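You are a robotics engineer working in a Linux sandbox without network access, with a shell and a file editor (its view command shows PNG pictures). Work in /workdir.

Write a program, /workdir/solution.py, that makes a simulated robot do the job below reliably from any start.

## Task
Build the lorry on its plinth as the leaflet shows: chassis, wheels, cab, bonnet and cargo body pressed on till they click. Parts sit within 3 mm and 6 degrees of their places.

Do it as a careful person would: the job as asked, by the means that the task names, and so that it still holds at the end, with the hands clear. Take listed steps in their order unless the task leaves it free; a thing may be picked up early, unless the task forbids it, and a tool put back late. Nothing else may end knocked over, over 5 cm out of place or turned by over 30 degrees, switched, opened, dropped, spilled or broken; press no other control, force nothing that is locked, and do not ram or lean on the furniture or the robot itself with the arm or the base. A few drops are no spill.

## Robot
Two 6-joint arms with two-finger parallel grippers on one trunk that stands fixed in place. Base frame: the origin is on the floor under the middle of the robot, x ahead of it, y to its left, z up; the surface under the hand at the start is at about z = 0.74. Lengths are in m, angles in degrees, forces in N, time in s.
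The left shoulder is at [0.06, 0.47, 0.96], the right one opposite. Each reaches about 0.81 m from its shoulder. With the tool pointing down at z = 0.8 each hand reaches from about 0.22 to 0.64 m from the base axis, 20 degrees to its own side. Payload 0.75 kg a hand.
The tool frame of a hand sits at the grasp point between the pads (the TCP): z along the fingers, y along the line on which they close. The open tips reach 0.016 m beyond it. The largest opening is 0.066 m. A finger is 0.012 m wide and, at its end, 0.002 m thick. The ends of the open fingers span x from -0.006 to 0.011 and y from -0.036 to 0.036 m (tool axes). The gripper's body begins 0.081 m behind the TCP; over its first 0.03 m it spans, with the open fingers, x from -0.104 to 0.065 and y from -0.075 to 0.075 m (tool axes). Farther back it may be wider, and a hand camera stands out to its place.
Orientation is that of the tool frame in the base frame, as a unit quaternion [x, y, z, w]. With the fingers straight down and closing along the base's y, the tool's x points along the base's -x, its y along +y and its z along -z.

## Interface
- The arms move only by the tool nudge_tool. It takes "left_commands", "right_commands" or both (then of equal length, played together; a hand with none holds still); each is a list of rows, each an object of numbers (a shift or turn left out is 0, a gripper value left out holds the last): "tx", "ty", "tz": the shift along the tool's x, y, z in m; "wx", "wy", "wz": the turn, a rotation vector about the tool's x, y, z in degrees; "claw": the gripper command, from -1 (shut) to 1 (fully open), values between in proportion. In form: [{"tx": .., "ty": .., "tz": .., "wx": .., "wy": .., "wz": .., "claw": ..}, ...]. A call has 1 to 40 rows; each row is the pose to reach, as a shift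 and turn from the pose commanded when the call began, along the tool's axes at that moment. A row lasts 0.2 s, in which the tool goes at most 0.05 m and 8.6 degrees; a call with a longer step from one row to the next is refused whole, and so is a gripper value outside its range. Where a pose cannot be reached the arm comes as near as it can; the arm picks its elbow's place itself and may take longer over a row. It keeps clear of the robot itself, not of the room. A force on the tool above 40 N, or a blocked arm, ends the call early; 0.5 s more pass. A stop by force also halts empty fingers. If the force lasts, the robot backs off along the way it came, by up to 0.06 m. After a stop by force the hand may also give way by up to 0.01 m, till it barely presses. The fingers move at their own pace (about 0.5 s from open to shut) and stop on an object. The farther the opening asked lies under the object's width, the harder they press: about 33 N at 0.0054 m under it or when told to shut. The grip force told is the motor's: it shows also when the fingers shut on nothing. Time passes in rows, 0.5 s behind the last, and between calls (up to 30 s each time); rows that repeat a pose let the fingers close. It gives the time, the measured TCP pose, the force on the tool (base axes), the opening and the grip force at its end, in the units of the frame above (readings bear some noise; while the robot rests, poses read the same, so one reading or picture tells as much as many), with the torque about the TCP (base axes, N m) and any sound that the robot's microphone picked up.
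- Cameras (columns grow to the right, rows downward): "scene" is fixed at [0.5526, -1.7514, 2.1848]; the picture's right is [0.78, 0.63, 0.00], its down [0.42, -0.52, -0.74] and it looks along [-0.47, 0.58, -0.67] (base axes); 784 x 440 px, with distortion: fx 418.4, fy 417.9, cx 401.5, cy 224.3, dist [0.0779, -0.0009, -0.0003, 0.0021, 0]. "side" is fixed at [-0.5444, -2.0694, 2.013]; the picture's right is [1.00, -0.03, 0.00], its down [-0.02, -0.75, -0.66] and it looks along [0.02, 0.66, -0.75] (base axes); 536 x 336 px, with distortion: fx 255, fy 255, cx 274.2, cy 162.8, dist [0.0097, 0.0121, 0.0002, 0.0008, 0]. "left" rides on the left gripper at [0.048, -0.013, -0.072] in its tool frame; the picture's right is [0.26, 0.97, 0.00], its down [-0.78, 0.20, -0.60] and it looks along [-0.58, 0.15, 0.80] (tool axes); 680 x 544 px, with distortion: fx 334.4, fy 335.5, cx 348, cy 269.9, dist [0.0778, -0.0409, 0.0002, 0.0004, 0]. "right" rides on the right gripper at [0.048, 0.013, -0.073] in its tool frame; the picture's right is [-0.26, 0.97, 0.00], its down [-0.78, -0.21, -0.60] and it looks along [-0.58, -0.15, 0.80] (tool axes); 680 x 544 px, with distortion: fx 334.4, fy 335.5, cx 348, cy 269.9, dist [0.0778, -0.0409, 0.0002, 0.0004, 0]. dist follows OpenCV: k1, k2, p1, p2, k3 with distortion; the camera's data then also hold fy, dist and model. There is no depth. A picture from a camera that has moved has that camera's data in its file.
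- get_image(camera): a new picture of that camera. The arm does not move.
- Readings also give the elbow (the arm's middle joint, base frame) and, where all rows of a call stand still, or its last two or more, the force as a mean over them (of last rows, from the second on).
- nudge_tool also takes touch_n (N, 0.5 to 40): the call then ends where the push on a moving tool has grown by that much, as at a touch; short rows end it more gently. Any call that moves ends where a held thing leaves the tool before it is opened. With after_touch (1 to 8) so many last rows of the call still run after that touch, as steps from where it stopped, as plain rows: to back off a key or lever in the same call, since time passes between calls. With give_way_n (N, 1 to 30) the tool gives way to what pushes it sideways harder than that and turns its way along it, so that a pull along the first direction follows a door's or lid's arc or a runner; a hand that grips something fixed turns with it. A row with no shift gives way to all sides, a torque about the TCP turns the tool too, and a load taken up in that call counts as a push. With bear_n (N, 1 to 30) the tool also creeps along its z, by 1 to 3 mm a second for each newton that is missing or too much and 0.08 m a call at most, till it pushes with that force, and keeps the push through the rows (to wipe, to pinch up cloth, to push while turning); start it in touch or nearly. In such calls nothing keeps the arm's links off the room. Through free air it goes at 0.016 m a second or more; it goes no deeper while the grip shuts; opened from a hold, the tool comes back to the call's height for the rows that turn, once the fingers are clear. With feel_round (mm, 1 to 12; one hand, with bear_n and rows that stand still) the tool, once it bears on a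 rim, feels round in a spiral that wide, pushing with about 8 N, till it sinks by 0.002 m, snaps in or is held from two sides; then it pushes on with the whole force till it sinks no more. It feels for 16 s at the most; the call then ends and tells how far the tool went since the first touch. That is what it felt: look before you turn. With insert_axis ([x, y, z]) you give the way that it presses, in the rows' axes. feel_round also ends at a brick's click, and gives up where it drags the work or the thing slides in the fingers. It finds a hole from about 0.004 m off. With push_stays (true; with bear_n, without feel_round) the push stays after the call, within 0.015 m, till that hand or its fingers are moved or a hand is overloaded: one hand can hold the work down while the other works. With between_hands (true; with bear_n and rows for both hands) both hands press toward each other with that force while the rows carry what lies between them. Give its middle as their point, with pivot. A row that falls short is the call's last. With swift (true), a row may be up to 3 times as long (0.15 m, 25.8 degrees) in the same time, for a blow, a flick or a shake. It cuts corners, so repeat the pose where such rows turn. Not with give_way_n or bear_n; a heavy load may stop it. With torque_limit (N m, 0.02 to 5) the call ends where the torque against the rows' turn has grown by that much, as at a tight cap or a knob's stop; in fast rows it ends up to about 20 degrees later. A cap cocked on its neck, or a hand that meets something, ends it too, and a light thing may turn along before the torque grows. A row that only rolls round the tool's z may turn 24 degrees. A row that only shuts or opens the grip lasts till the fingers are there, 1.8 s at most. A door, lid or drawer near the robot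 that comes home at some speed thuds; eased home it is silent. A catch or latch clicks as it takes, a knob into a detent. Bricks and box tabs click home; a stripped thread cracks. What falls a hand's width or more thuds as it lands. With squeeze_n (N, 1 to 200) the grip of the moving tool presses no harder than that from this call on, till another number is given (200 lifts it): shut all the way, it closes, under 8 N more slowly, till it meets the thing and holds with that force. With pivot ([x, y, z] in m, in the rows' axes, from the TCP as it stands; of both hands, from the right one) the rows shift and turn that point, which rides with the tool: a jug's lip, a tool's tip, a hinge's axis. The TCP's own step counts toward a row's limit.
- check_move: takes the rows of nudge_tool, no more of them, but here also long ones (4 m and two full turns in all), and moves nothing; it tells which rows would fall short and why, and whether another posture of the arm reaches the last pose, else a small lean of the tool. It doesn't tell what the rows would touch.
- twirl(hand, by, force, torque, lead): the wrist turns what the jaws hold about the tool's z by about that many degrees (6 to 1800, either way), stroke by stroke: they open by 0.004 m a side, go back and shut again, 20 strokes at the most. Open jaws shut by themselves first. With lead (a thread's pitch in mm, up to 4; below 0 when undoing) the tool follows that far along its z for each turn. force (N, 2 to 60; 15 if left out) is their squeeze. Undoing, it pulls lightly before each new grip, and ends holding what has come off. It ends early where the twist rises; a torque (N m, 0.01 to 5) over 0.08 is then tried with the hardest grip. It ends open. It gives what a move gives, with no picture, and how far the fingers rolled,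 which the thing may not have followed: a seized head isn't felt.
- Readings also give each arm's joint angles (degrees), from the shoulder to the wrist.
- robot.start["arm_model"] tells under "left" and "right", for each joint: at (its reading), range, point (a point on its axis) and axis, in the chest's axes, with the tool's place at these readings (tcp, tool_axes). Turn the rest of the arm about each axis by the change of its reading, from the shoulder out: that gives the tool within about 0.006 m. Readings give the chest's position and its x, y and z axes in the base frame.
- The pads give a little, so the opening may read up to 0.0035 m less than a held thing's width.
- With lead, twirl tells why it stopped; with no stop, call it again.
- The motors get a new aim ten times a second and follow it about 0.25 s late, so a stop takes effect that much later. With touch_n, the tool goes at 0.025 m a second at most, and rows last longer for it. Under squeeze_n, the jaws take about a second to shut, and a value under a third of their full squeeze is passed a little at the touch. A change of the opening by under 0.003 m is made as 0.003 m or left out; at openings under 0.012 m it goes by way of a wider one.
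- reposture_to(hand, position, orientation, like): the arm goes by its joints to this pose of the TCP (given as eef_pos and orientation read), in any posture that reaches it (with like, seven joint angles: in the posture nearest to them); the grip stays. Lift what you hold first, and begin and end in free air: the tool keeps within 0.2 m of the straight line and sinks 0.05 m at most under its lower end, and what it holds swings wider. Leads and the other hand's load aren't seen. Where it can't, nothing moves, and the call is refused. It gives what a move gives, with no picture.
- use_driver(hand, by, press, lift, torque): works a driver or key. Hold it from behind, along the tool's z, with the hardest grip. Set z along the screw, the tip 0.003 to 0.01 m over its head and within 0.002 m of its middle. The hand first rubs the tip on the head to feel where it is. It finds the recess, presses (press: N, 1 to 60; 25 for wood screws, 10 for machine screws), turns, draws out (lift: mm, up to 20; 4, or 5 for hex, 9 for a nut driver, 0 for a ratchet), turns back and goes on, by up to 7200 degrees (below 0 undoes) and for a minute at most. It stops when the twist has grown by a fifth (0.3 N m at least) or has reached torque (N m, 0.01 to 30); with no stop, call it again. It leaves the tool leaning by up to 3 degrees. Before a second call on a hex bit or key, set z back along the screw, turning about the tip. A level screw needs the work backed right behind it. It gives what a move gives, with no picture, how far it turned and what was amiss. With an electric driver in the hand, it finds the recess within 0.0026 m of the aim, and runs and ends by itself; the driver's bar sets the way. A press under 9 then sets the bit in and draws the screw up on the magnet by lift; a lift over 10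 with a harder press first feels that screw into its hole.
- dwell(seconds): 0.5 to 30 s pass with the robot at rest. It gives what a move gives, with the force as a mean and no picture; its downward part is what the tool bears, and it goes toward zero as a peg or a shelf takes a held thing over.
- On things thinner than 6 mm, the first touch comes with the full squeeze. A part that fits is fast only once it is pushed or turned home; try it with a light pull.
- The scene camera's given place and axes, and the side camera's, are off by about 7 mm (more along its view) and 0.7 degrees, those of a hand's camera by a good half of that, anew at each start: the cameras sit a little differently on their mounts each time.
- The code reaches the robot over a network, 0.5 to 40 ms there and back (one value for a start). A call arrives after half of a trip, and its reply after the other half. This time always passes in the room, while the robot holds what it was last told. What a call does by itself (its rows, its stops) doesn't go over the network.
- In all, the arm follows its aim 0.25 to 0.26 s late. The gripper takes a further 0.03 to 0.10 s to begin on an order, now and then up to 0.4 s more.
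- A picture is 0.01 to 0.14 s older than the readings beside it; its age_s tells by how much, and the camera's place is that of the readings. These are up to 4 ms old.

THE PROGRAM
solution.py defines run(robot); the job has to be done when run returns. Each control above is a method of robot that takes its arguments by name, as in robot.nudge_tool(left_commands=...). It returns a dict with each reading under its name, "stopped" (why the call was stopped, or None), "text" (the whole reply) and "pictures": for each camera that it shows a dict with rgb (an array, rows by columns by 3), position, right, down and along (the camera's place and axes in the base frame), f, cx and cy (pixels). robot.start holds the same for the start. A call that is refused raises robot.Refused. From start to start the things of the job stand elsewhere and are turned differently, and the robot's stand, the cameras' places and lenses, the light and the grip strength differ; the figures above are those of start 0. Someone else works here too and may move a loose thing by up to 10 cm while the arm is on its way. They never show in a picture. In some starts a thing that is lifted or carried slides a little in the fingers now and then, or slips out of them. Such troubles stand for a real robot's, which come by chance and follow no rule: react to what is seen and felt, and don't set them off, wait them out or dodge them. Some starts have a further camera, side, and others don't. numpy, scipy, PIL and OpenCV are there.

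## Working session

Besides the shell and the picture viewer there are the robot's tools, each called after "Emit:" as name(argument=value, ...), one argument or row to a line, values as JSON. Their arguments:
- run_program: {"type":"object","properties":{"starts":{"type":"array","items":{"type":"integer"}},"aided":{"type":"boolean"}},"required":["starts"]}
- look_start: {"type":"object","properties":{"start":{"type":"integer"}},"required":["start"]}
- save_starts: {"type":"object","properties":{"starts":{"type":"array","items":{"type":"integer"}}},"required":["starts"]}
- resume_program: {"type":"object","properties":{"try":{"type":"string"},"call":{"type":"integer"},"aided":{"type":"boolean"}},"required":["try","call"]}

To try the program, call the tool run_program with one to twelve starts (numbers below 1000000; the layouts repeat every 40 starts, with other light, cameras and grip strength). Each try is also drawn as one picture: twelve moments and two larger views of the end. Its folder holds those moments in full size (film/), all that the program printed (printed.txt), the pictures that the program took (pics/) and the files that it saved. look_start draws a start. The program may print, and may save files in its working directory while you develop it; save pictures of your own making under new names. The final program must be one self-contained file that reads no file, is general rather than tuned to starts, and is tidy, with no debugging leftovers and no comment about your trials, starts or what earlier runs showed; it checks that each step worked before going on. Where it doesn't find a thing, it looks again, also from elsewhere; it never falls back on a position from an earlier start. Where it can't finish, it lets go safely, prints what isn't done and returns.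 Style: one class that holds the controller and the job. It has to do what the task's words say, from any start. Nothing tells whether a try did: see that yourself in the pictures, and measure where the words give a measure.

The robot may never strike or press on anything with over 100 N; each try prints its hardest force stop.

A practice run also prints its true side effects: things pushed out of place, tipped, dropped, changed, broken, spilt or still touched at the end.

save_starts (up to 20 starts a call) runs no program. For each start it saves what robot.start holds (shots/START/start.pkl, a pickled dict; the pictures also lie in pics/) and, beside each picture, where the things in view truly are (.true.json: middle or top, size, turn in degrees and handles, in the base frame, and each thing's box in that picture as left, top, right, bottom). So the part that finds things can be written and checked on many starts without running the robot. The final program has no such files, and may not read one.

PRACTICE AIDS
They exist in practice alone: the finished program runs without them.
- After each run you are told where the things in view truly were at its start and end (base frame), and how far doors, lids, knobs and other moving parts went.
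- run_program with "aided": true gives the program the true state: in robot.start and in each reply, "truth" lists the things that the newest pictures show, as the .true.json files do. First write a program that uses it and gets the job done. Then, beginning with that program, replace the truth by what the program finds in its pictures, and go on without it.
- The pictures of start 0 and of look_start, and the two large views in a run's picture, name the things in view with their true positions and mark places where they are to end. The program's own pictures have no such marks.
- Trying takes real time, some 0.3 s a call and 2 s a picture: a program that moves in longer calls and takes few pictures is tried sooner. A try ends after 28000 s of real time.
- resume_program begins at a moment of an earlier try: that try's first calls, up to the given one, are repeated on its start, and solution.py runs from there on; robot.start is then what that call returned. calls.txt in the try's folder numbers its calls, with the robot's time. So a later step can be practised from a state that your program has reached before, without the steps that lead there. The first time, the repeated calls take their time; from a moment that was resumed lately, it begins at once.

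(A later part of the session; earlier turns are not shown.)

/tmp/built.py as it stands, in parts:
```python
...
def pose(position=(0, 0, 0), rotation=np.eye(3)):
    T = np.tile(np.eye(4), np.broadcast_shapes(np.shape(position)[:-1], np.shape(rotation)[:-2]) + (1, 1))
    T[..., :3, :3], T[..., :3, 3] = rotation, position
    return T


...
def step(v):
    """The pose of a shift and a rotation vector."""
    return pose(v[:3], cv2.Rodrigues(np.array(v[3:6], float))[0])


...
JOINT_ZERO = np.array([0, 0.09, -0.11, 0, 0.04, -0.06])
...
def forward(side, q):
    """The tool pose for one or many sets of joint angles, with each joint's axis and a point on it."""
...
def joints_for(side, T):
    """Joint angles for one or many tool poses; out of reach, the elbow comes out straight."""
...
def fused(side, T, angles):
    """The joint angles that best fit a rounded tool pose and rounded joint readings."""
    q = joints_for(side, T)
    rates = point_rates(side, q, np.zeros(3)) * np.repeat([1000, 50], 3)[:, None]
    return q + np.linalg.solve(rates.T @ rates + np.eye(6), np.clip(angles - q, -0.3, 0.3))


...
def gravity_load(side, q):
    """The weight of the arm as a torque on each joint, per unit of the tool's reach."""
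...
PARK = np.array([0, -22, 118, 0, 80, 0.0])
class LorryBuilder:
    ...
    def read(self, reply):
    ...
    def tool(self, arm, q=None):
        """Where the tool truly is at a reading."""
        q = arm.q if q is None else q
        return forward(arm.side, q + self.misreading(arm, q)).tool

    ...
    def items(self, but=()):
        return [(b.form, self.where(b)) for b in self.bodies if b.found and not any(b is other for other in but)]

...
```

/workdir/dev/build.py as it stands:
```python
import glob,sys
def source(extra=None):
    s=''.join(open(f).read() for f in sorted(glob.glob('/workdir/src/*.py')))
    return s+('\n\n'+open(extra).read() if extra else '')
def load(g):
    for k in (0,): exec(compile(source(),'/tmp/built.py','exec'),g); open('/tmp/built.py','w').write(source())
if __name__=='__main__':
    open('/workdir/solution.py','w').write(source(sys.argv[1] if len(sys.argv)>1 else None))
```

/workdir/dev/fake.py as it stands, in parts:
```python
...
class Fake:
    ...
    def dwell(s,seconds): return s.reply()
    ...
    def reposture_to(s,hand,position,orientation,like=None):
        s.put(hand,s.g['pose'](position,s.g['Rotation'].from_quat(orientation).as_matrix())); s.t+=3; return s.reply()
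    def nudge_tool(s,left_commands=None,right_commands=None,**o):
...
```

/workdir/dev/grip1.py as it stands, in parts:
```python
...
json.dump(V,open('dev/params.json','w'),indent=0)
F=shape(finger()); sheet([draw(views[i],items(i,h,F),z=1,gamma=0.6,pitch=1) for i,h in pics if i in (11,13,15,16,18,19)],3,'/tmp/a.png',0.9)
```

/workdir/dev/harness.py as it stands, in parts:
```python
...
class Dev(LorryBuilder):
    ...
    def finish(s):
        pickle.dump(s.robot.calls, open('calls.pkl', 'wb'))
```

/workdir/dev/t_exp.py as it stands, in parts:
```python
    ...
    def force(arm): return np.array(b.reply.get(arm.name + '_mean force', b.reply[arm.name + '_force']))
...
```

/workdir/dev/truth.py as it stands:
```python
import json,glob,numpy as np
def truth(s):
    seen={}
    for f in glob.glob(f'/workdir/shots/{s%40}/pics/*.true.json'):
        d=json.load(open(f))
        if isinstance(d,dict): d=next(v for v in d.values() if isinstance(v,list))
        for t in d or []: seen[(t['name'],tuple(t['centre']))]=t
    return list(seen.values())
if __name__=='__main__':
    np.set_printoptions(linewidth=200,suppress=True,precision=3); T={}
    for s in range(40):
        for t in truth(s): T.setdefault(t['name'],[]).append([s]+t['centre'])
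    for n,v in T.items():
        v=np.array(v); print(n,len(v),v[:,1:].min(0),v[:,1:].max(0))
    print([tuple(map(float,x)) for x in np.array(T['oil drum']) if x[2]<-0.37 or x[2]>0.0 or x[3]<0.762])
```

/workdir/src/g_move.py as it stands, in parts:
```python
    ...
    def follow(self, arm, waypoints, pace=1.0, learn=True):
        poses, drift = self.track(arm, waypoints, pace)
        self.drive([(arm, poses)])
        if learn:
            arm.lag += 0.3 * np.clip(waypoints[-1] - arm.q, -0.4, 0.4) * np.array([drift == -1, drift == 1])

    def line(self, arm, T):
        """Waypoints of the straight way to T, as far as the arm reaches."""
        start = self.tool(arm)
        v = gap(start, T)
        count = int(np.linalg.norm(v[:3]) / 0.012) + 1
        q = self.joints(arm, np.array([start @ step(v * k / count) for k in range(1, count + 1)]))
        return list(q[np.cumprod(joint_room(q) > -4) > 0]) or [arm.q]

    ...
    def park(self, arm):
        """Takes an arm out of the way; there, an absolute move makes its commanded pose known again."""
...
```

```bash
cd /workdir; cat dev/stiff.py | head -40; cat dev/snap.py; awk '/ 4 wheel: plan/{n++} n==1' runs/017_start7/log.txt | head -32 | cut -c1-200
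```

```text
"""regress joint stiffness from logged calls"""
from replay import *
def series(folder):
    calls=pickle.load(open(f'/workdir/runs/{folder}/calls.pkl','rb')); cmd={}; out=[]; clean={}
    for n,name,k,r in calls:
        for h,side in (('left',1),('right',-1)):
            T=pose(r[h+'_eef_pos'],Rotation.from_quat(r[h+'_orientation']).as_matrix())
            if name=='reposture_to' and k['hand']==h: cmd[h]=pose(k['position'],Rotation.from_quat(k['orientation']).as_matrix()); clean[h]=True
            elif h+'_commands' in k:
                row=k[h+'_commands'][-1]; v=np.array([row[a] for a in('tx','ty','tz','wx','wy','wz')])*([1]*3+[np.pi/180]*3)
                cmd[h]=cmd[h]@step(v)
                if 'bear_n' in k: clean[h]=False
                if 'now the measured' in r['text']: cmd[h]=T; clean[h]=True
            else: continue
            q=joints_for(side,T); ch=forward(side,q)
            J=np.c_[np.cross(ch.axes,ch.tool[:3,3]-ch.points),ch.axes]
            w=np.r_[r.get(h+'_mean force',r[h+'_force']),r[h+'_ft_torque']]
            out.append(Record(n=n,side=side,q=q,cmd=cmd[h],T=T,J=J,w=w,tau=J@w,clean=clean[h],d=q-joints_for(side,cmd[h]),k=k,g=gravity_load(side,q)))
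    return out
if __name__=='__main__':
    for f in sys.argv[1:]:
        S=series(f)
        dirty=[s for s in S if not s.clean and 'bear_n' not in s.k]
        if dirty:
            free=[s for s in dirty if np.linalg.norm(s.w[:3])<3]
            E=np.median([s.T[:3,3]-s.cmd[:3,3] for s in free],0)-np.median([s.T[:3,3]-s.cmd[:3,3] for s in S if s.clean and s.n>35],0); print('E',E*1e3)
            for s in dirty: s.d=s.q-joints_for(s.side,pose(E)@s.cmd)
        for s in S:
            if s.n>44 and 'bear_n' not in s.k: print(s.n,s.d,s.tau,s.w)
"""offline: load a logged view (vNNN.pkl) with the state that the program had before it"""
from replay import *
_B={}
def load(folder,k):
    f=open(f'/workdir/runs/{folder}/views.pkl','rb')
    for _ in range(k): name,pic,snap,tag=pickle.load(f)
    files=sorted((p for p in glob.glob(f'/workdir/runs/{folder}/pics/*.png') if '/000_' not in p),key=lambda p:int(os.path.basename(p).split('_')[0]))
    pic['rgb']=cv2.imread(files[k-1])[...,::-1].copy()
    class R:
        start=snap['reply']
        def dwell(s,seconds): return s.start
        def get_image(s,camera): return {'pictures':{camera:pic}}
    if 'b' not in _B: _B['b']=LorryBuilder(R())
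    b=_B['b']; b.robot=R(); b.read(R.start); b.bodies=[]; b.covariance=np.eye(48)
    for a in b.arms: a.held=None
    for kind,T,found,parent in snap['bodies']:
        x=b.add_body(kind); x.T,x.found=T.copy(),found; parent=2 if parent=='plinth' else parent; x.fitted=isinstance(parent,int); x.sure=found
        x.parent=None if parent is None else b.bodies[parent] if isinstance(parent,int) else getattr(b,parent)
        if parent in('left','right'): x.parent.held=x
    b.mats,b.plinth,b.parts=b.bodies[:2],b.bodies[2] if len(b.bodies)>2 else None,b.bodies[3:]
    c=snap['cov']; c=c if len(c)==len(b.covariance) else np.insert(c,[18]*6+[36]*6,1e-6); b.covariance=np.float64(c); b.covariance=np.diag(b.covariance) if b.covariance.ndim==1 else b.covariance
    for a,c in zip(b.arms,snap['cal']): a.calibration=np.r_[c,np.zeros(24-len(c))]
    b.table,b.leaflet=((form,pose((b.mats[0].T[0,3],0,TABLE))) for form,_ in (b.table,b.leaflet))
    arm=getattr(b,name)
    return b,arm,b.look([arm])[0],tag
  726 4 wheel: plan right 1.5 regrasp False [12.5  0.  -0.4] [  -0. -105.   -0.]
  #621 nudge_ r n2 [0. 0. 0.] F[-0.5  0.2 -0.5] w64.0 g0 
  #622 nudge_ r n36 [-256.4  110.7 -208.4] F[ 0.1 -0.4 -1.2] w64.0 g0 
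  look [75] tool [ 0.8 -0.3  0.3] plinth [-0.1  0.1  0. ] left:0.38/84 righ:0.71/735 plin:0.50/794 whee:0.23/66 whee:0.61/405 cab:0.52/132 bonn:0.38/129 stee:0.17/41 roof:0.63/103 carg:0.61/430 drum:0
  #625 nudge_ r n5 [ 1.6  0.4 24.4] F[-0.4 -0.7 -0.8] w64.0 g0 
  look [76] tool [ 0.1 -0.5 -0.3] plinth [-0.1  0.   0. ] left:0.40/77 righ:0.69/745 plin:0.51/820 whee:0.22/71 whee:0.56/483 cab:0.50/119 bonn:0.49/108 seat:0.48/42 roof:0.65/108 carg:0.62/425 drum:0
  #628 nudge_ r n4 [ 1.8 -0.4 19.7] F[ 1.6  0.4 -1.1] w64.0 g0 
  #629 nudge_ r n3 [ 0.3  0.2 -0.1] F[ 0.7 -0.1 -1. ] w64.0 g0 
  look [77] tool [ 0.1 -0.3  0.2] plinth [-0.  0.  0.] left:0.48/52 righ:0.65/683 plin:0.51/813 whee:0.33/70 whee:0.43/99 whee:0.45/166 whee:0.51/530 cab:0.57/65 bonn:0.58/68 roof:0.56/116 carg:0.59/4
  #632 nudge_ r n2 [0. 0. 0.] F[ 0.7  0.6 -0.3] w51.9 g29 
  #633 nudge_ r n5 [ -9.3   8.6 -28.7] F[ 2.1 -0.6 -1. ] w51.9 g29 
  #634 nudge_ r n21 [-317.2  -61.9  109.2] F[-1.6 -0.9 -1.2] w51.9 g29 
  look [78] tool [-0.7 -0.3 -0.8] plinth [-0.1  1.  -0.4] hand [ 0.5  0.  -0.4  0.2  0.2  0.4] left:0.31/49 plin:0.59/860 whee:0.46/597 cab:0.56/248 bonn:0.47/384 stee:0.26/103 seat:0.58/84
  #637 nudge_ l n2 [0. 0. 0.] F[0.5 0.1 0.5] w65.5 g0 
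  #638 nudge_ l n15 [-169.9 -308.4  135.2] F[-4.5  1.7 -0.4] w65.5 g0 
  764 4 wheel: search wheel from 0.45 [0. 0. 0.] [0. 0. 0.]
  look [79, 80] tool [ 0.1 -0.   0.1] plinth [ 0.1 -0.7  0.2] hand [-0.7 -0.1  1.   0.1  1.1  0.1] left:0.51/100 righ:0.56/146 plin:0.56/1880 whee:0.45/865 cab:0.57/251 bonn:0.47/389 stee:0.28/106 sea
  #642 nudge_ r n3 [-9.9  1.2  2.9] F[ 1.4  1.  -0.3] w51.9 g29 
  #643 nudge_ r n3 [-0.1 -0.2 -0.3] F[-0.4 -1.4  0. ] w51.9 g29 
  #644 nudge_ r n3 [-0.2 -0.2 -0.3] F[-1.6 -2.6 -0.7] w51.9 g29 
  #645 nudge_ r n3 [-0.2 -0.1 -0.1] F[-0.5 -0.8 -0.2] w51.9 g29 
  look [81, 82] tool [-0.2 -0.1  0. ] plinth [ 0.   0.1 -0. ] hand [ 0.   0.  -0.1  0.1 -0.  -0.1] left:0.47/105 righ:0.55/85 plin:0.54/1828 whee:0.45/834 cab:0.54/256 bonn:0.40/419 stee:0.28/102 seat
  773 4 wheel: before [-0.4  0.2 17.9] [-0.1 -0.  -0.2]
  creep r0 n19 (left/aside/load) 14.9/0.4/0 14.6/0.4/2 14.7/0.9/-1 14.8/0.7/0 14.8/0.5/-0 14.3/0.2/2 14.3/0.2/4 14.2/0.2/1 14.2/0.4/3 14.1/0.3/5 13.9/0.8/-1 14.0/1.0/-0 14.5/1.5/4 14.9/2.0/4 14.9/1.9/
  look [83, 84] tool [0.  0.1 0.1] plinth [-0.1 -0.   0. ] hand [ 0.  -0.  -0.1  0.1 -0.   0. ] left:0.45/110 righ:0.56/81 plin:0.55/1876 whee:0.46/835 cab:0.54/254 bonn:0.42/411 stee:0.26/104 seat:0.
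  789 4 wheel: crept [-2.   1.8 20.7] [ 0.1  0.7 -0.6]
  creep r2 n71 (left/aside/load) 17.7/2.6/-0 18.4/2.7/1 18.8/2.7/-1 20.9/2.7/-0 21.7/2.7/-3 23.0/3.0/0 23.4/2.7/3 25.1/2.4/1 25.4/2.8/2 26.5/3.1/-0 26.0/2.7/-1 27.1/2.8/1 27.2/3.0/1 27.5/3.3/0 28.4/3.
  look [85, 86] tool [ 0.3 -0.1  0.1] plinth [ 0.  -0.1  0. ] hand [ 0.1  0.   0.1  0.1 -0.3 -0.1] left:0.47/113 righ:0.62/190 plin:0.56/1876 whee:0.46/864 cab:0.57/248 bonn:0.45/406 stee:0.28/102 sea
  844 4 wheel: crept [-1.5  2.6 31.6] [ 0.7  0.7 -0.9]
  #745 nudge_ r n4 [-10.9   1.6   2.9] F[ 0.8  1.1 -0.1] w51.9 g29 
  848 4 wheel: search wheel from 0.45 [0. 0. 0.] [0. 0. 0.]
  look [87, 88] tool [-1.2 -0.1 -0. ] plinth [0.2 0.4 0.1] hand [ 0.  -0.  -0.   0.1 -0.  -0.1] left:0.46/109 righ:0.56/80 plin:0.55/1878 whee:0.45/833 cab:0.56/261 bonn:0.44/414 stee:0.29/101 seat:0.
```

```bash
cd /workdir; cat dev/replay.py | head -20; cat > dev/jt.py <<'E'
"""joint-level trace: jt.py folder first last"""
from replay import *
def series(folder):
    calls=pickle.load(open(f'/workdir/runs/{folder}/calls.pkl','rb')); cmd={}; out=[]
    for n,name,k,r in calls:
        for h,side in (('left',1),('right',-1)):
            T=pose(r[h+'_eef_pos'],Rotation.from_quat(r[h+'_orientation']).as_matrix())
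            if name=='reposture_to' and k['hand']==h: cmd[h]=pose(k['position'],Rotation.from_quat(k['orientation']).as_matrix())
            elif h+'_commands' in k:
                row=k[h+'_commands'][-1]; v=np.array([row[a] for a in('tx','ty','tz','wx','wy','wz')])*([1]*3+[np.pi/180]*3)
                cmd[h]=cmd[h]@step(v)
                if r['stopped']: cmd[h]=T
            else: continue
            q=fused(side,T,np.delete(r[h+'_joint angles'],2)-JOINT_ZERO); ch=forward(side,q)
            J=np.c_[np.cross(ch.axes,ch.tool[:3,3]-ch.points),ch.axes]
            w=np.r_[r[h+'_force'],r[h+'_ft_torque']]
            out.append(Record(n=n,t=r['time'],side=side,q=q,cmd=cmd[h],T=T,J=J,w=w,tau=J@w,d=joints_for(side,cmd[h])-q,k=k,g=gravity_load(side,q),rows=len(k.get(h+'_commands',[])),text=r['text']))
    return out
if __name__=='__main__':
    np.set_printoptions(precision=2,suppress=True,linewidth=200,sign=' ')
    S=[s for s in series(sys.argv[1]) if int(sys.argv[2])<=s.n<=int(sys.argv[3])]; last={}
    for s in S:
        print(s.n,s.side,s.rows,'cmd-q',s.d,'dq',s.q-last.get(s.side,s.q*0),'tau',s.tau); last[s.side]=s.q
E
cd dev; python3 jt.py 017_start7 642 690
```

```text
"""offline: rebuild the survey state from a run's raw.pkl"""
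import pickle,glob,os,sys,time
sys.path.insert(0,'/workdir/dev')
import build; build.load(globals())
from truth import truth
np.set_printoptions(precision=2,suppress=True,linewidth=200)
RUNS={int(d.split('start')[1]):d for d in sorted(glob.glob('/workdir/runs/009_start*')+glob.glob('/workdir/runs/01[0-3]_start*')) if os.path.exists(d+'/raw.pkl')}
def replay(start,folder=None):
    raw=pickle.load(open((folder or RUNS[start])+'/raw.pkl','rb'))
    class R:
        start=raw[0][2]
        def get_image(s,camera):
            c,p,r=raw.pop(0); assert c==camera; b.read(r); return {'pictures':{c:p}}
    b=LorryBuilder(R()); b.face=lambda *a,**k:None; b.park=lambda *a,**k:None
    return b,b.survey()
def overlay(b,view,scale=1,only=None,crop=None):
    items,owners=b.scene(view)
    im=cv2.resize(np.clip(view.rgb,0,255).astype(np.uint8),None,fx=scale,fy=scale,interpolation=cv2.INTER_CUBIC)
    ch=[i for i,o in enumerate(owners) if o is not None and (only is None or any(o is x for x in only))]
    if ch:
642 -1 3 cmd-q [-0.06 -1.91  0.25 -0.08 -0.49  0.27] dq [ 51.06  55.66  57.82 -16.09  37.45 -23.03] tau [-0.26 -0.1  -0.38 -0.08 -0.25  0.  ]
643 -1 3 cmd-q [ 0.05 -1.92 -0.13  0.03 -0.18  0.04] dq [-0.12 -0.05  0.44 -0.13 -0.36  0.27] tau [-0.37  0.19  0.35 -0.07  0.2  -0.04]
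644 -1 3 cmd-q [ 0.07 -1.75 -0.3  -0.5  -0.2   0.42] dq [-0.01 -0.21  0.19  0.53  0.   -0.38] tau [-0.34  0.92  1.08 -0.03  0.54 -0.03]
645 -1 3 cmd-q [ 0.07 -1.75 -0.09 -0.47 -0.41  0.32] dq [-0.01 -0.02 -0.22 -0.04  0.19  0.11] tau [-0.11  0.28  0.33 -0.01  0.17 -0.01]
649 -1 1 cmd-q [ 0.04 -0.91 -0.25  0.06 -0.4   0.19] dq [ 0.01 -0.   -0.13 -0.09  0.08 -0.04] tau [-0.16  0.37  1.13  0.05  0.73  0.02]
650 -1 1 cmd-q [ 0.09 -0.81 -0.31  0.12 -0.18 -0.04] dq [-0.01 -0.01  0.03 -0.16 -0.08  0.23] tau [-0.36 -0.41 -0.47 -0.08 -0.16  0.01]
651 -1 1 cmd-q [ 0.11 -0.82 -0.21  0.01 -0.07  0.22] dq [ 0.01  0.01  0.02 -0.03  0.01  0.  ] tau [-0.38 -0.31 -0.05 -0.06  0.05  0.  ]
652 -1 1 cmd-q [ 0.13 -0.84 -0.2  -0.02 -0.02  0.22] dq [ 0.01  0.01  0.01  0.   -0.    0.  ] tau [-0.2   0.28 -0.01 -0.06 -0.05 -0.03]
653 -1 1 cmd-q [ 0.09 -0.82 -0.27 -0.05 -0.18  0.16] dq [ 0.07  0.01  0.    0.02  0.02  0.09] tau [-0.03 -0.13  0.31  0.02  0.27  0.01]
654 -1 1 cmd-q [ 0.01 -0.76 -0.36 -0.03 -0.41  0.08] dq [ 0.01  0.   -0.03 -0.03  0.06  0.07] tau [-0.19  0.41  1.04  0.06  0.65  0.04]
655 -1 1 cmd-q [-0.04 -0.78 -0.32 -0.07 -0.33  0.15] dq [-0.    0.02 -0.02  0.03 -0.01 -0.07] tau [-0.66 -0.15  0.11 -0.11  0.17  0.  ]
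656 -1 1 cmd-q [ 0.01 -0.71 -0.44 -0.04 -0.41  0.07] dq [ 0.01  0.    0.01 -0.02  0.    0.07] tau [-0.4  -0.33  0.46 -0.08  0.43 -0.03]
657 -1 1 cmd-q [-0.05 -0.79 -0.31 -0.05 -0.44  0.07] dq [ 0.    0.05 -0.08  0.    0.03 -0.  ] tau [-0.64  0.08  1.02 -0.07  0.75 -0.  ]
658 -1 1 cmd-q [-0.06 -1.07 -0.17 -0.07 -0.08  0.05] dq [-0.01  0.1  -0.1   0.06 -0.01 -0.01] tau [ 0.57 -0.37 -0.36  0.06 -0.18 -0.01]
659 -1 1 cmd-q [-0.01 -1.   -0.33  0.    0.05  0.04] dq [-0.01 -0.    0.04 -0.   -0.04  0.  ] tau [ 0.14  0.07  0.01  0.02 -0.05  0.  ]
660 -1 1 cmd-q [-0.06 -1.07 -0.28 -0.03 -0.23  0.07] dq [ 0.04 -0.01 -0.01  0.04  0.29 -0.05] tau [-0.04  0.69  1.23  0.03  0.7  -0.03]
661 -1 1 cmd-q [-0.13 -1.18 -0.3  -0.12 -0.3   0.09] dq [ 0.    0.03 -0.06  0.13  0.22 -0.16] tau [-0.12  0.7   1.33  0.09  0.77  0.04]
662 -1 1 cmd-q [-0.16 -1.26 -0.38 -0.06 -0.16 -0.01] dq [-0.    0.01 -0.03 -0.01  0.02 -0.04] tau [ 0.26  0.15  0.04  0.01 -0.03 -0.01]
663 -1 1 cmd-q [-0.12 -1.36 -0.43 -0.25 -0.36  0.22] dq [-0.06  0.02 -0.01  0.19  0.19 -0.3 ] tau [-0.23  0.77  1.15  0.02  0.62 -0.01]
664 -1 1 cmd-q [-0.2  -1.48 -0.4  -0.04 -0.08 -0.04] dq [-0.01 -0.01  0.   -0.    0.01 -0.  ] tau [ 0.69  0.51  0.22  0.14 -0.04 -0.  ]
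665 -1 1 cmd-q [-0.1  -1.59 -0.41 -0.25 -0.28  0.22] dq [-0.13 -0.04 -0.    0.2   0.18 -0.29] tau [ 0.28  0.72  0.97  0.09  0.48  0.  ]
666 -1 1 cmd-q [-0.06 -1.72 -0.27  0.06 -0.01 -0.03] dq [ 0.01  0.01  0.05 -0.1   0.04  0.08] tau [-0.53 -0.14 -0.74 -0.1  -0.45  0.03]
667 -1 1 cmd-q [-0.02 -1.65 -0.33 -0.01 -0.11  0.09] dq [ 0.   -0.03  0.07 -0.01 -0.04  0.01] tau [ 0.56 -0.22 -0.71  0.09 -0.48  0.03]
671 -1 1 cmd-q [-0.08 -1.15 -0.29  0.07  0.02  0.  ] dq [-0.01  0.    0.03 -0.08  0.   -0.01] tau [ 0.42 -0.72 -0.97  0.05 -0.52  0.03]
672 -1 1 cmd-q [-0.11 -1.35 -0.27  0.16  0.11 -0.04] dq [ 0.02 -0.01  0.04 -0.11 -0.03  0.  ] tau [ 0.36 -0.8  -0.72  0.03 -0.36  0.03]
673 -1 1 cmd-q [-0.1  -1.55 -0.24  0.05  0.1  -0.1 ] dq [-0.01 -0.01  0.01  0.05  0.    0.02] tau [ 0.36 -0.65 -0.72  0.05 -0.44  0.04]
674 -1 1 cmd-q [-0.13 -1.72 -0.19  0.11  0.04 -0.11] dq [ 0.01  0.   -0.03 -0.01  0.1   0.03] tau [ 0.66 -1.43 -1.36  0.02 -0.75 -0.01]
675 -1 1 cmd-q [-0.15 -1.73 -0.18  0.05 -0.07 -0.08] dq [-0.    0.01 -0.05  0.07  0.11 -0.03] tau [-0.05 -0.53 -0.68 -0.06 -0.41  0.  ]
676 -1 1 cmd-q [-0.18 -1.7  -0.23  0.11 -0.02 -0.08] dq [-0.   -0.01  0.   -0.01  0.04 -0.04] tau [ 0.62 -0.1  -0.29  0.08 -0.26 -0.01]
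677 -1 1 cmd-q [-0.19 -1.71 -0.23  0.13 -0.02 -0.13] dq [-0.   -0.01  0.01 -0.    0.01 -0.  ] tau [ 0.19 -0.4  -0.54  0.01 -0.35  0.02]
678 -1 1 cmd-q [-0.22 -1.69 -0.26  0.15  0.04 -0.03] dq [ 0.01 -0.02  0.05 -0.01 -0.04 -0.12] tau [-0.34 -0.93 -1.26 -0.2  -0.68 -0.02]
679 -1 1 cmd-q [-0.24 -1.71 -0.23  0.16 -0.06  0.03] dq [-0.01 -0.01  0.01  0.04  0.   -0.07] tau [ 0.64  0.02 -0.8   0.06 -0.7  -0.01]
680 -1 1 cmd-q [-0.25 -1.7  -0.23  0.12 -0.   -0.07] dq [-0.02 -0.02  0.02  0.09  0.    0.03] tau [ 0.04 -0.89 -1.24 -0.05 -0.73  0.01]
681 -1 1 cmd-q [-0.31 -1.72 -0.26  0.03 -0.25  0.06] dq [ 0.01  0.   -0.02  0.    0.09 -0.13] tau [ 0.38 -1.27 -1.24  0.01 -0.67  0.04]
682 -1 1 cmd-q [-0.27 -1.71 -0.33  0.01 -0.42 -0.13] dq [-0.07 -0.01  0.02  0.06  0.09  0.08] tau [ 0.45 -0.16 -0.21  0.05 -0.19 -0.03]
683 -1 1 cmd-q [-0.24 -1.69 -0.25 -0.2  -0.26  0.15] dq [-0.12 -0.03  0.01  0.24  0.   -0.16] tau [ 0.61 -0.38 -0.41  0.1  -0.25  0.01]
684 -1 1 cmd-q [-0.05 -1.72 -0.19  0.14 -0.03 -0.41] dq [ 0.01  0.    0.04 -0.19 -0.05  0.49] tau [ 0.45 -0.79 -0.91  0.05 -0.49  0.  ]
685 -1 1 cmd-q [ 0.   -1.7  -0.12  0.05 -0.09 -0.07] dq [ 0.02 -0.02  0.01 -0.09  0.13  0.02] tau [ 0.33 -1.6  -1.47 -0.03 -0.78  0.01]
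686 -1 1 cmd-q [ 0.02 -1.69 -0.08  0.01 -0.18 -0.07] dq [ 0.01 -0.04  0.   -0.    0.19 -0.  ] tau [ 0.38 -1.33 -1.16  0.04 -0.57  0.03]
687 -1 1 cmd-q [ 0.02 -1.71 -0.08  0.02 -0.12 -0.1 ] dq [ 0.   -0.02  0.03  0.    0.02  0.  ] tau [-0.01 -0.46 -0.82 -0.07 -0.52 -0.02]
688 -1 1 cmd-q [ 0.03 -1.69 -0.15  0.24  0.1  -0.22] dq [ 0.02 -0.04  0.14 -0.2  -0.13  0.09] tau [ 0.27 -3.08 -3.2  -0.15 -1.52  0.05]
689 -1 1 cmd-q [ 0.07 -1.71 -0.13  0.09  0.03 -0.04] dq [ 0.01 -0.02  0.01  0.    0.01  0.  ] tau [ 0.17 -1.67 -2.39 -0.15 -1.34  0.01]
690 -1 1 cmd-q [ 0.08 -1.57 -0.48  0.36  0.48 -0.37] dq [ 0.01 -0.15  0.4  -0.24 -0.41  0.3 ] tau [ 0.09 -2.63 -2.91 -0.2  -1.45  0.01]
```

```bash
cd /workdir/dev; cat > an1.py <<'E'
from jt import *
np.set_printoptions(precision=2,suppress=True,linewidth=200,sign=' ')
import pickle
allS={}
for st in (1,2,3,5,7,13,20,24):
    allS[st]=series(f'017_start{st}')
pickle.dump(allS,open('/tmp/allS.pkl','wb'))
E
OMP_NUM_THREADS=1 python3 an1.py; cat > an2.py <<'E'
from jt import *
np.set_printoptions(precision=2,suppress=True,linewidth=200,sign=' ')
allS=pickle.load(open('/tmp/allS.pkl','rb'))
S=[s for s in allS[7] if 649<=s.n<=742]
c=np.array([s.q+s.d for s in S]); q=np.array([s.q for s in S]); t=np.array([s.t for s in S])
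import matplotlib; matplotlib.use('Agg'); import matplotlib.pyplot as plt
f,a=plt.subplots(7,1,figsize=(14,13))
for j in range(6): a[j].plot(t,c[:,j]-q[0,j],'.-r',t,q[:,j]-q[0,j],'.-b'); a[j].set_ylabel(f'q{j+1}'); a[j].grid()
a[6].plot(t,[s.w[:3] for s in S]); a[6].grid()
plt.tight_layout(); plt.savefig('/tmp/a.png',dpi=90)
print(S[5].text)
E
python3 an2.py
```

```text
Traceback (most recent call last):
  File "/workdir/dev/an2.py", line 6, in <module>
    import matplotlib; matplotlib.use('Agg'); import matplotlib.pyplot as plt
    ^^^^^^^^^^^^^^^^^
ModuleNotFoundError: No module named 'matplotlib'
```

View /tmp/a.png

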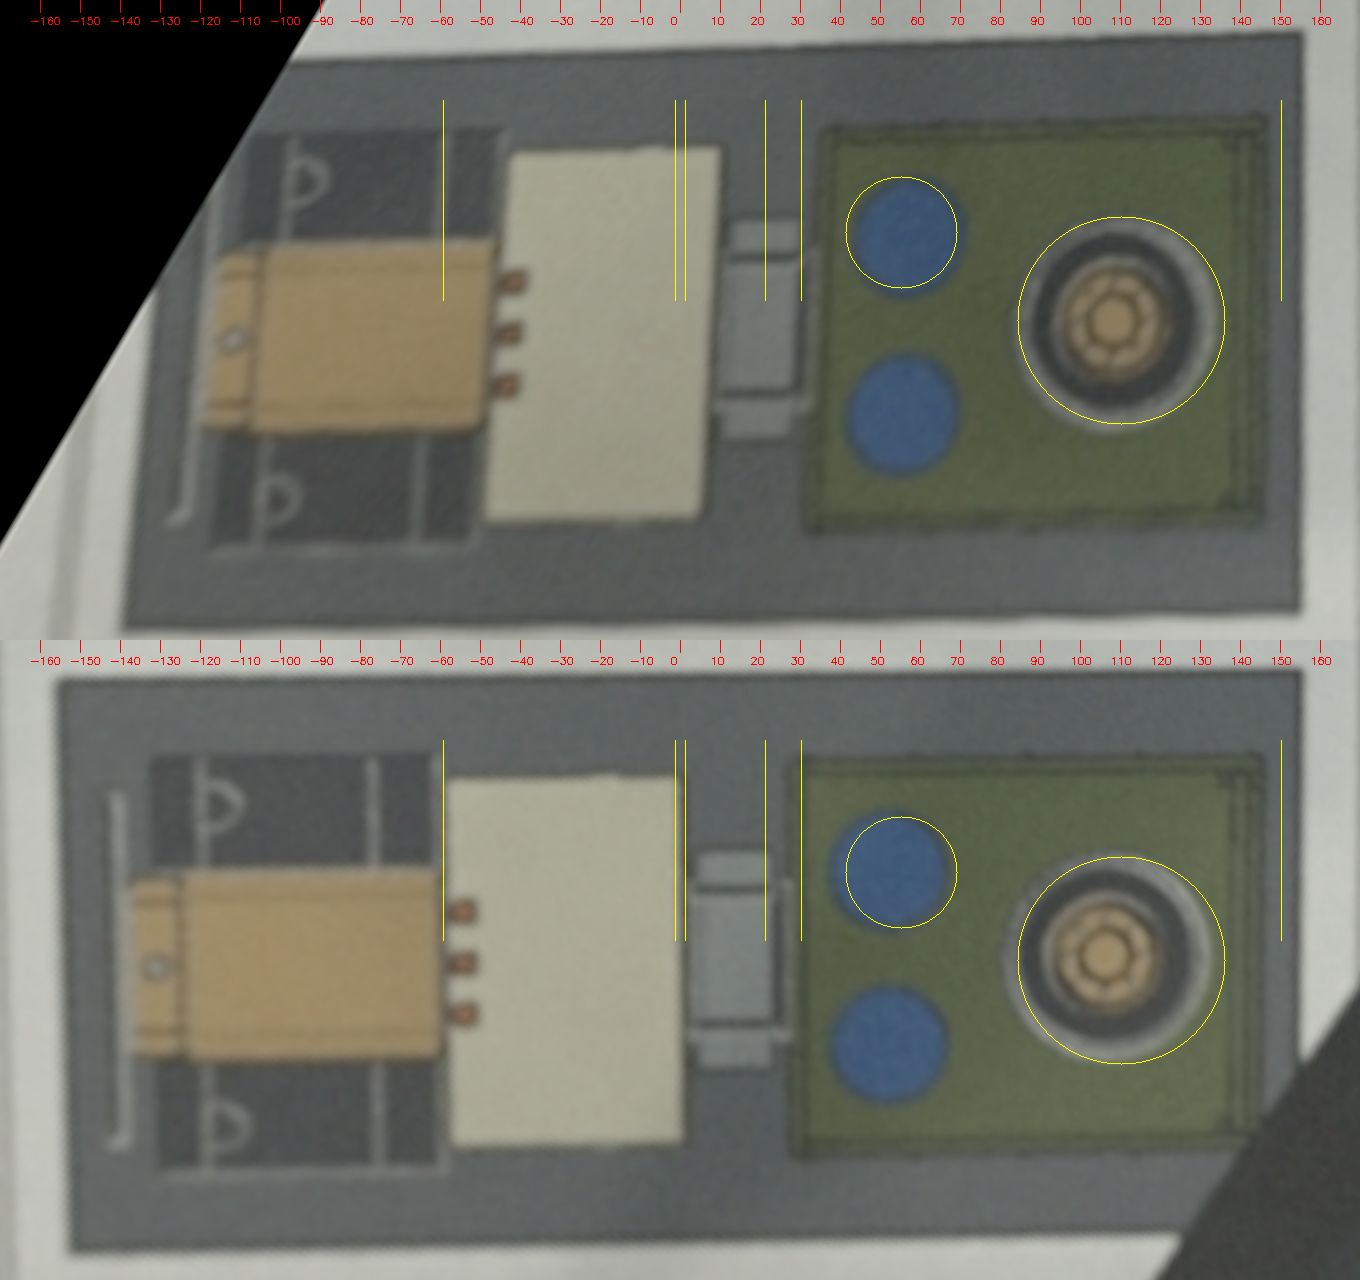

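```bash
cd /workdir/dev; cat > plot.py <<'E'
import cv2,numpy as np
COL=[(0,0,220),(220,0,0),(0,150,0),(0,140,220),(160,0,160),(100,100,100)]
def panel(series,W=1300,H=150,label='',dots=False,lim=None):
    im=np.full((H,W,3),255,'u1'); xs=np.concatenate([s[0] for s in series]); ys=np.concatenate([s[1] for s in series])
    x0,x1,y0,y1=lim or (xs.min(),xs.max(),ys.min(),ys.max()+1e-9)
    P=lambda x,y:np.c_[45+(np.asarray(x)-x0)/(x1-x0)*(W-50),H-14-(np.asarray(y)-y0)/(y1-y0)*(H-20)].astype('i4')
    def ticks(a,b,n):
        s=10**np.floor(np.log10((b-a)/n)); s*=next(m for m in (1,2,5,10) if (b-a)/(s*m)<=n); return np.arange(np.ceil(a/s),b/s+1e-9)*s
    for y in ticks(y0,y1,6):
        p=P([x0,x1],[y,y]); cv2.line(im,tuple(p[0]),tuple(p[1]),(215,)*3 if abs(y)>1e-9 else (150,)*3); cv2.putText(im,'%g'%round(y,4),(2,int(p[0,1])+4),0,0.38,(0,0,0))
    for x in ticks(x0,x1,W//70):
        p=P([x,x],[y0,y1]); cv2.line(im,tuple(p[0]),tuple(p[1]),(215,)*3 if abs(x)>1e-9 else (150,)*3); cv2.putText(im,'%g'%round(x,4),(int(p[0,0])-10,H-2),0,0.38,(0,0,0))
    for (x,y),c in zip(series,COL):
        p=P(x,y)
        if not dots: cv2.polylines(im,[p],False,c,1,cv2.LINE_AA)
        for a in p: cv2.circle(im,tuple(map(int,a)),1 if dots else 2,c,-1)
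    cv2.putText(im,label,(50,14),0,0.5,(0,0,0)); return im
def save(panels,cols=1,f='/tmp/a.png'):
    while len(panels)%cols: panels.append(panels[0]*0+255)
    cv2.imwrite(f,np.vstack([np.hstack(panels[i:i+cols]) for i in range(0,len(panels),cols)]))
E
cat > an2.py <<'E'
from jt import *
from plot import *
allS=pickle.load(open('/tmp/allS.pkl','rb'))
S=[s for s in allS[7] if 649<=s.n<=742]
c=np.array([s.q+s.d for s in S]); q=np.array([s.q for s in S]); t=np.array([s.n for s in S])
save([panel([(t,c[:,j]-q[0,j]),(t,q[:,j]-q[0,j])],label=f'q{j+1} cmd red') for j in range(6)]+[panel([(t,np.array([s.w[k] for s in S])) for k in range(3)],label='F')])
print(S[5].text)
E
python3 an2.py
```

```text
time: 778.3
left_eef_pos: [0.4955, 0.1632, 0.9027]
left_orientation: [0.054, 0.928, -0.353, -0.109]
left_force: [-0.6, 0.1, 0.2]
left_ft_torque: [0.0, -0.06, 0.02]
left_gripper_width: 0.0655
left_grip_force: 0.1
left_joint angles: [20.3, 39.0, 0.0, 72.0, 45.3, 75.1, -1.1]
left_elbow: [0.2809, 0.389, 1.156]
right_eef_pos: [0.4982, 0.0182, 0.7911]
right_orientation: [-0.644, 0.715, -0.045, 0.268]
right_force: [-2.7, -3.4, 0.4]
right_ft_torque: [0.06, -0.03, -0.02]
right_gripper_width: 0.0519
right_grip_force: 28.4
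right_joint angles: [51.0, 55.5, 0.0, 58.0, -16.0, 37.4, -22.7]
right_elbow: [0.2371, -0.252, 1.0811]
right joints allow a turn about the tool's z of: [190.0, -150.0]
chest position: [0.0001, 0.0, 0.96]
chest axes: [[1.0, 0.0, 0.0], [0.0, 1.0, 0.0], [0.0, 0.0, 1.0]]
```

View /tmp/a.png

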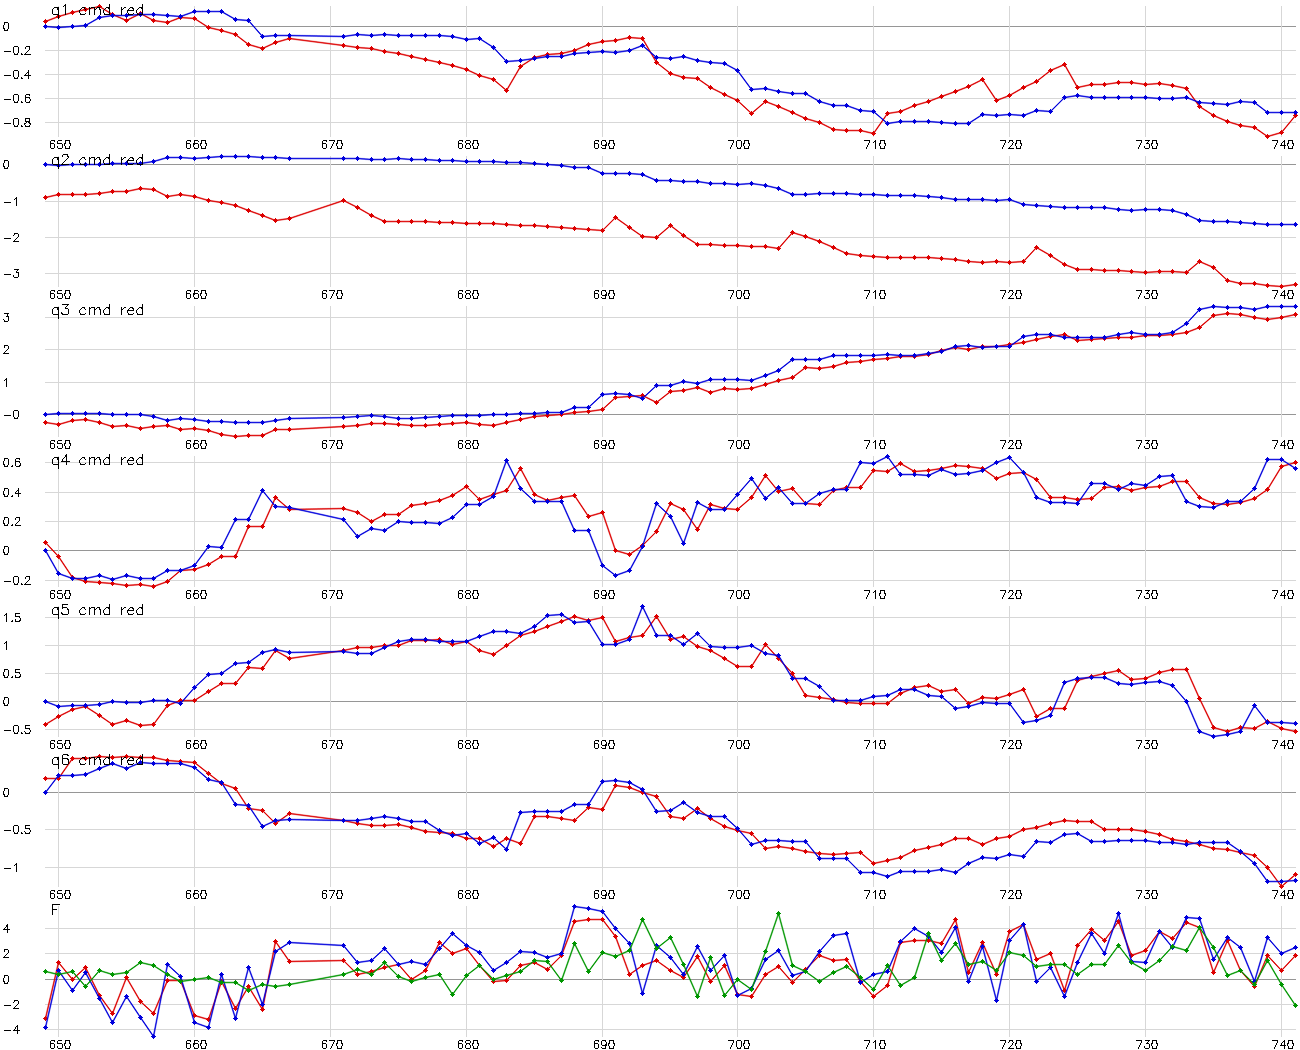

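```bash
cd /workdir/dev; cat > an3.py <<'E'
from jt import *
np.set_printoptions(precision=3,suppress=True,linewidth=200,sign=' ')
# idle arm, dwell, zero-shift rows: how much do the joints jump?
res={'idle':[],'dwell':[],'zero':[],'single':[]}
for st in (1,7,24):
    calls=pickle.load(open(f'/workdir/runs/017_start{st}/calls.pkl','rb')); last={}; quiet={}
    for n,name,k,r in calls:
        for h,side in (('left',1),('right',-1)):
            T=pose(r[h+'_eef_pos'],Rotation.from_quat(r[h+'_orientation']).as_matrix())
            q=fused(side,T,np.delete(r[h+'_joint angles'],2)-JOINT_ZERO)
            rows=k.get(h+'_commands')
            kind=None
            if name=='dwell': kind='dwell'
            elif name=='nudge_tool' and rows is None: kind='idle'
            elif rows and all(abs(x[a])<1e-7 for x in rows for a in('tx','ty','tz')): kind='zero'
            elif rows and len(rows)==1: kind='single'
            if kind and h in last: res[kind].append(q-last[h])
            last[h]=q
for k,v in res.items():
    v=np.abs(v); print(k,len(v),'p50',np.percentile(v,50,0),'p90',np.percentile(v,90,0),'p99',np.percentile(v,99,0))
E
OMP_NUM_THREADS=1 python3 an3.py; ls ../runs | grep -E '01[456]'; sed -n 1,60p t_servo.py | cut -c1-200
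```

```text
idle 7837 p50 [ 0.  0.  0.  0.  0.  0.] p90 [ 0.007  0.011  0.014  0.006  0.012  0.005] p99 [ 0.039  0.056  0.103  0.058  0.077  0.064]
dwell 1172 p50 [ 0.003  0.005  0.01   0.002  0.006  0.002] p90 [ 0.017  0.022  0.054  0.05   0.059  0.038] p99 [ 0.043  0.042  0.191  0.168  0.241  0.139]
zero 204 p50 [ 0.014  0.013  0.022  0.024  0.022  0.016] p90 [ 0.107  0.038  0.1    0.215  0.211  0.213] p99 [ 0.546  0.172  0.478  0.476  0.571  0.566]
single 6506 p50 [ 0.008  0.012  0.021  0.014  0.024  0.012] p90 [ 0.038  0.05   0.104  0.103  0.193  0.135] p99 [ 0.118  0.234  0.456  0.301  0.526  0.389]
014_start17
014_start28
014_start5
015_start13
015_start17
015_start28
015_start5
016_start17
016_start28
016_start5
def run(robot):
    b = Dev(robot)
    for arm in b.arms: b.park(arm)
    random = np.random.default_rng(int(abs(robot.start['left_eef_pos'][0] * 1e4 + robot.start['right_eef_pos'][1] * 1e4)))
    HALF = np.array([0.2, 1.1, 0.25, 0.22, 0.35, 0.25]); RATE = np.array([.12, .045, .12, .12, .12, .12]); P = np.array([0, 0, 0.03]); out = []
    def tip(arm, q): return apply(forward(arm.side, q).tool, P)
    def absolute(arm, c):
        arm.command = forward(arm.side, c).tool
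        b.read(b.robot.reposture_to(hand=arm.name, position=arm.command[:3, 3].tolist(), like=np.insert(c + JOINT_ZERO, 2, 0).tolist(), orientation=Rotation.from_matrix(arm.command[:3, :3]).as_quat().
    arm = b.left
    for trial in range(16):
        variant = trial % 4
        while not variant:
            az, reach = random.uniform(-25, 5), random.uniform(0.46, 0.6)
            T = pose(np.array([0.06, 0.47 * arm.side, 0.9]) + turn(Z, az * arm.side) @ X * reach, turn(Z, az * arm.side) @ turn(X, random.uniform(-20, 20)) @ turn(Y, 180 - random.uniform(0, 30)) @ tur
            if joint_room(joints_for(arm.side, pose(Z * 0.02) @ T)) > 12: break
        b.follow(arm, [joints_for(arm.side, pose(Z * 0.02 + random.normal(size=3) * 0.002) @ T)])
        b.follow(arm, b.line(arm, T), 0.4); b.follow(arm, b.line(arm, T), 0.4)
        target, mid, last, rows, extra = apply(T, P), b.lead(arm, arm.q[None], np.zeros((1, 6)))[0], arm.q, [], np.zeros(6)
        for k in range(32):
            J = point_rates(arm.side, arm.q, P)[:3]; err = target - tip(arm, arm.q); lateral = np.linalg.norm(err[:2])
            want = np.r_[err[:2], -0.0002 if k < 8 else -0.0012 * np.clip(1.3 - lateral / 0.0006, 0.1, 1)]
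            w = np.array([0.5, 1.0, 0.3, 1, 1, 0.01]); dq = w ** 2 * (J.T @ np.linalg.solve(J * w ** 2 @ J.T, want))
            moved = np.abs(arm.q - last) > 0.07; last = arm.q
            if variant < 2:
                extra = np.where(moved, 0.5 * extra, extra) + dq * [0.2, 0.8, 0.2, 0.2, 0.2, 0.2]
                u = np.clip(dq / 0.1, -1, 1) * HALF * 0.5 + extra; u[1] = HALF[1] * 0.8 + extra[1]
            else:
                extra = np.where(moved | (extra * dq < 0), 0, extra) + dq * [0.4, 0.8, 0.4, 0.4, 0.4, 0.4]
                u = np.clip(dq / 0.05, -1, 1) * HALF * 0.45 + extra; u[1] = HALF[1] * 0.8 + extra[1]
            rows.append(np.r_[-err, arm.q, u, b.robot.t])
            try:
                absolute(arm, arm.q + mid + u) if variant % 2 else b.drive([(arm, [forward(arm.side, arm.q + mid + u).tool])])
            except robot.Refused as e:
                b.note('refused %s' % e)
        out.append((variant, arm.side, np.array(rows), arm.lag.copy()))
        pickle.dump(out, open('servo.pkl', 'wb'))
    b.finish()
```

```bash
cd /workdir/dev; cat mk.sh; cat > t_noise.py <<'E'
def run(robot):
    b = Dev(robot)
    for arm in b.arms: b.park(arm)
    arm, out = b.right, []
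    zero = dict(tx=0., ty=0., tz=0., wx=0., wy=0., wz=0.)
    def rec(tag, r):
        b.read(r); out.append((tag, r['time'], arm.q.copy(), joints_for(arm.side, arm.command), arm.force.copy(), np.array(r['right_ft_torque'])))
    for q in (np.array([10, 45, 58, -16, 50, -23.]), np.array([10, 5, 110, 10, 65, 20.])):
        b.follow(arm, [q]); b.follow(arm, [q]); rec('start', b.robot.dwell(seconds=5))
        for k in range(40): rec('zero1', b.robot.nudge_tool(right_commands=[zero]))
        for k in range(15):
            rec('zero1b', b.robot.nudge_tool(right_commands=[zero])); rec('dwell', b.robot.dwell(seconds=0.5))
        for k in range(20): rec('zero2', b.robot.nudge_tool(right_commands=[zero] * 2))
        for k in range(15): rec('zero10', b.robot.nudge_tool(right_commands=[zero] * 10))
        for k in range(20): rec('touch', b.robot.nudge_tool(right_commands=[zero], touch_n=30))
        for k in range(20): rec('swift', b.robot.nudge_tool(right_commands=[zero], swift=True))
        for k in range(20): rec('torque', b.robot.nudge_tool(right_commands=[dict(zero, wz=0.01 * (-1) ** k)], torque_limit=5))
        for k in range(20):
            arm.command = arm.command @ step(np.r_[1e-4 * (-1) ** k, 0, 0, 0, 0, 0]); rec('tiny', b.robot.nudge_tool(right_commands=[dict(zero, tx=1e-4 * (-1) ** k)]))
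        for k in range(20):
            rec('repost', b.robot.reposture_to(hand=arm.name, position=arm.command[:3, 3].tolist(), orientation=Rotation.from_matrix(arm.command[:3, :3]).as_quat().tolist()))
        for k in range(15): rec('giveway', b.robot.nudge_tool(right_commands=[zero], give_way_n=30))
        pickle.dump(out, open('noise.pkl', 'wb'))
        arm.adrift = True; b.follow(arm, [PARK]); b.park(arm)
    b.finish()
E
cd ..; sh dev/mk.sh dev/t_noise.py
```

```text
#!/bin/sh
# builds solution.py = src + harness + given test
cat /workdir/dev/harness.py "$1" > /tmp/t2.py && python3 /workdir/dev/build.py /tmp/t2.py && python3 -m py_compile /workdir/solution.py
```

Emit:
run_program(
  starts=[5],
)

```text
start 5: the program ran to its end; ended at 416 s after 452 calls; force stops 0; side effects: none; picture: runs/018_start5/film.png
truly, at the start (base frame, m): slate plinth middle [0.4, 0.106, 0.768], turned -94.0 degrees; lorry engine middle [0.267, 0.415, 0.765], turned 78.0 degrees; lorry radiator middle [0.383, 0.549, 0.762], turned 7.0 degrees; lorry seat middle [0.477, 0.524, 0.77], turned -55.0 degrees; lorry seat middle [0.459, 0.432, 0.77], turned -45.0 degrees; steering column middle [0.458, 0.373, 0.767], turned -90.0 degrees; lorry windscreen middle [0.549, -0.204, 0.767], turned -88.0 degrees; cab roof middle [0.522, -0.083, 0.756], turned -88.0 degrees; lorry fuel tank middle [0.532, 0.493, 0.763], turned -90.0 degrees; oil drum middle [0.452, -0.076, 0.769], turned -115.0 degrees; oil drum middle [0.266, -0.22, 0.769], turned 68.0 degrees; tailgate middle [0.507, -0.206, 0.761], turned -88.0 degrees; lorry chassis middle [0.408, 0.267, 0.764], turned -90.0 degrees; lorry cab middle [0.528, 0.385, 0.787], turned -90.0 degrees; lorry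 bonnet middle [0.377, 0.401, 0.773], turned -90.0 degrees; cargo body middle [0.284, -0.067, 0.772], turned -2.0 degrees
truly, at the end (base frame, m): slate plinth middle [0.4, 0.106, 0.768], turned -94.0 degrees; lorry engine middle [0.267, 0.415, 0.765], turned 78.0 degrees; lorry radiator middle [0.383, 0.549, 0.762], turned 7.0 degrees; lorry seat middle [0.477, 0.524, 0.77], turned -55.0 degrees; lorry seat middle [0.459, 0.432, 0.77], turned -45.0 degrees; steering column middle [0.458, 0.373, 0.767], turned -90.0 degrees; lorry windscreen middle [0.549, -0.204, 0.767], turned -88.0 degrees; cab roof middle [0.522, -0.083, 0.756], turned -88.0 degrees; lorry fuel tank middle [0.532, 0.493, 0.763], turned -90.0 degrees; oil drum middle [0.452, -0.076, 0.769], turned -115.0 degrees; oil drum middle [0.266, -0.22, 0.769], turned 68.0 degrees; tailgate middle [0.507, -0.206, 0.761], turned -88.0 degrees; lorry chassis middle [0.408, 0.267, 0.764], turned -90.0 degrees; lorry cab middle [0.528, 0.385, 0.787], turned -90.0 degrees; lorry bonnet middle [0.377, 0.401, 0.773], turned -90.0 degrees; cargo body middle [0.284, -0.067, 0.772], turned -2.0 degrees
```

```bash
cd /workdir/dev; cat > an4.py <<'E'
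from jt import *
from plot import *
o=pickle.load(open('/workdir/runs/018_start5/noise.pkl','rb')); h=len(o)//2
o=o[int(sys.argv[1])*h:][:h]
t=np.arange(len(o)); d=np.array([x[2]-x[3] for x in o]); F=np.array([x[4] for x in o]); M=np.array([x[5] for x in o])
print([(i,x[0]) for i,x in enumerate(o) if i==0 or x[0]!=o[i-1][0] and x[0] not in('dwell',) and o[i-1][0]!='dwell'])
tip=np.array([forward(-1,x[2]).tool[:3,3] for x in o]); tip-=tip.mean(0)
save([panel([(t,d[:,j])],label=f'q{j+1}-cmd',H=120) for j in range(6)]+[panel([(t,F[:,k]) for k in range(3)],label='F'),panel([(t,tip[:,k]*1e3) for k in range(3)],label='tip')])
E
python3 an4.py 0
```

```text
[(0, 'start'), (1, 'zero1'), (41, 'zero1b'), (91, 'zero10'), (106, 'touch'), (126, 'swift'), (146, 'torque'), (166, 'tiny'), (186, 'repost'), (206, 'giveway')]
```

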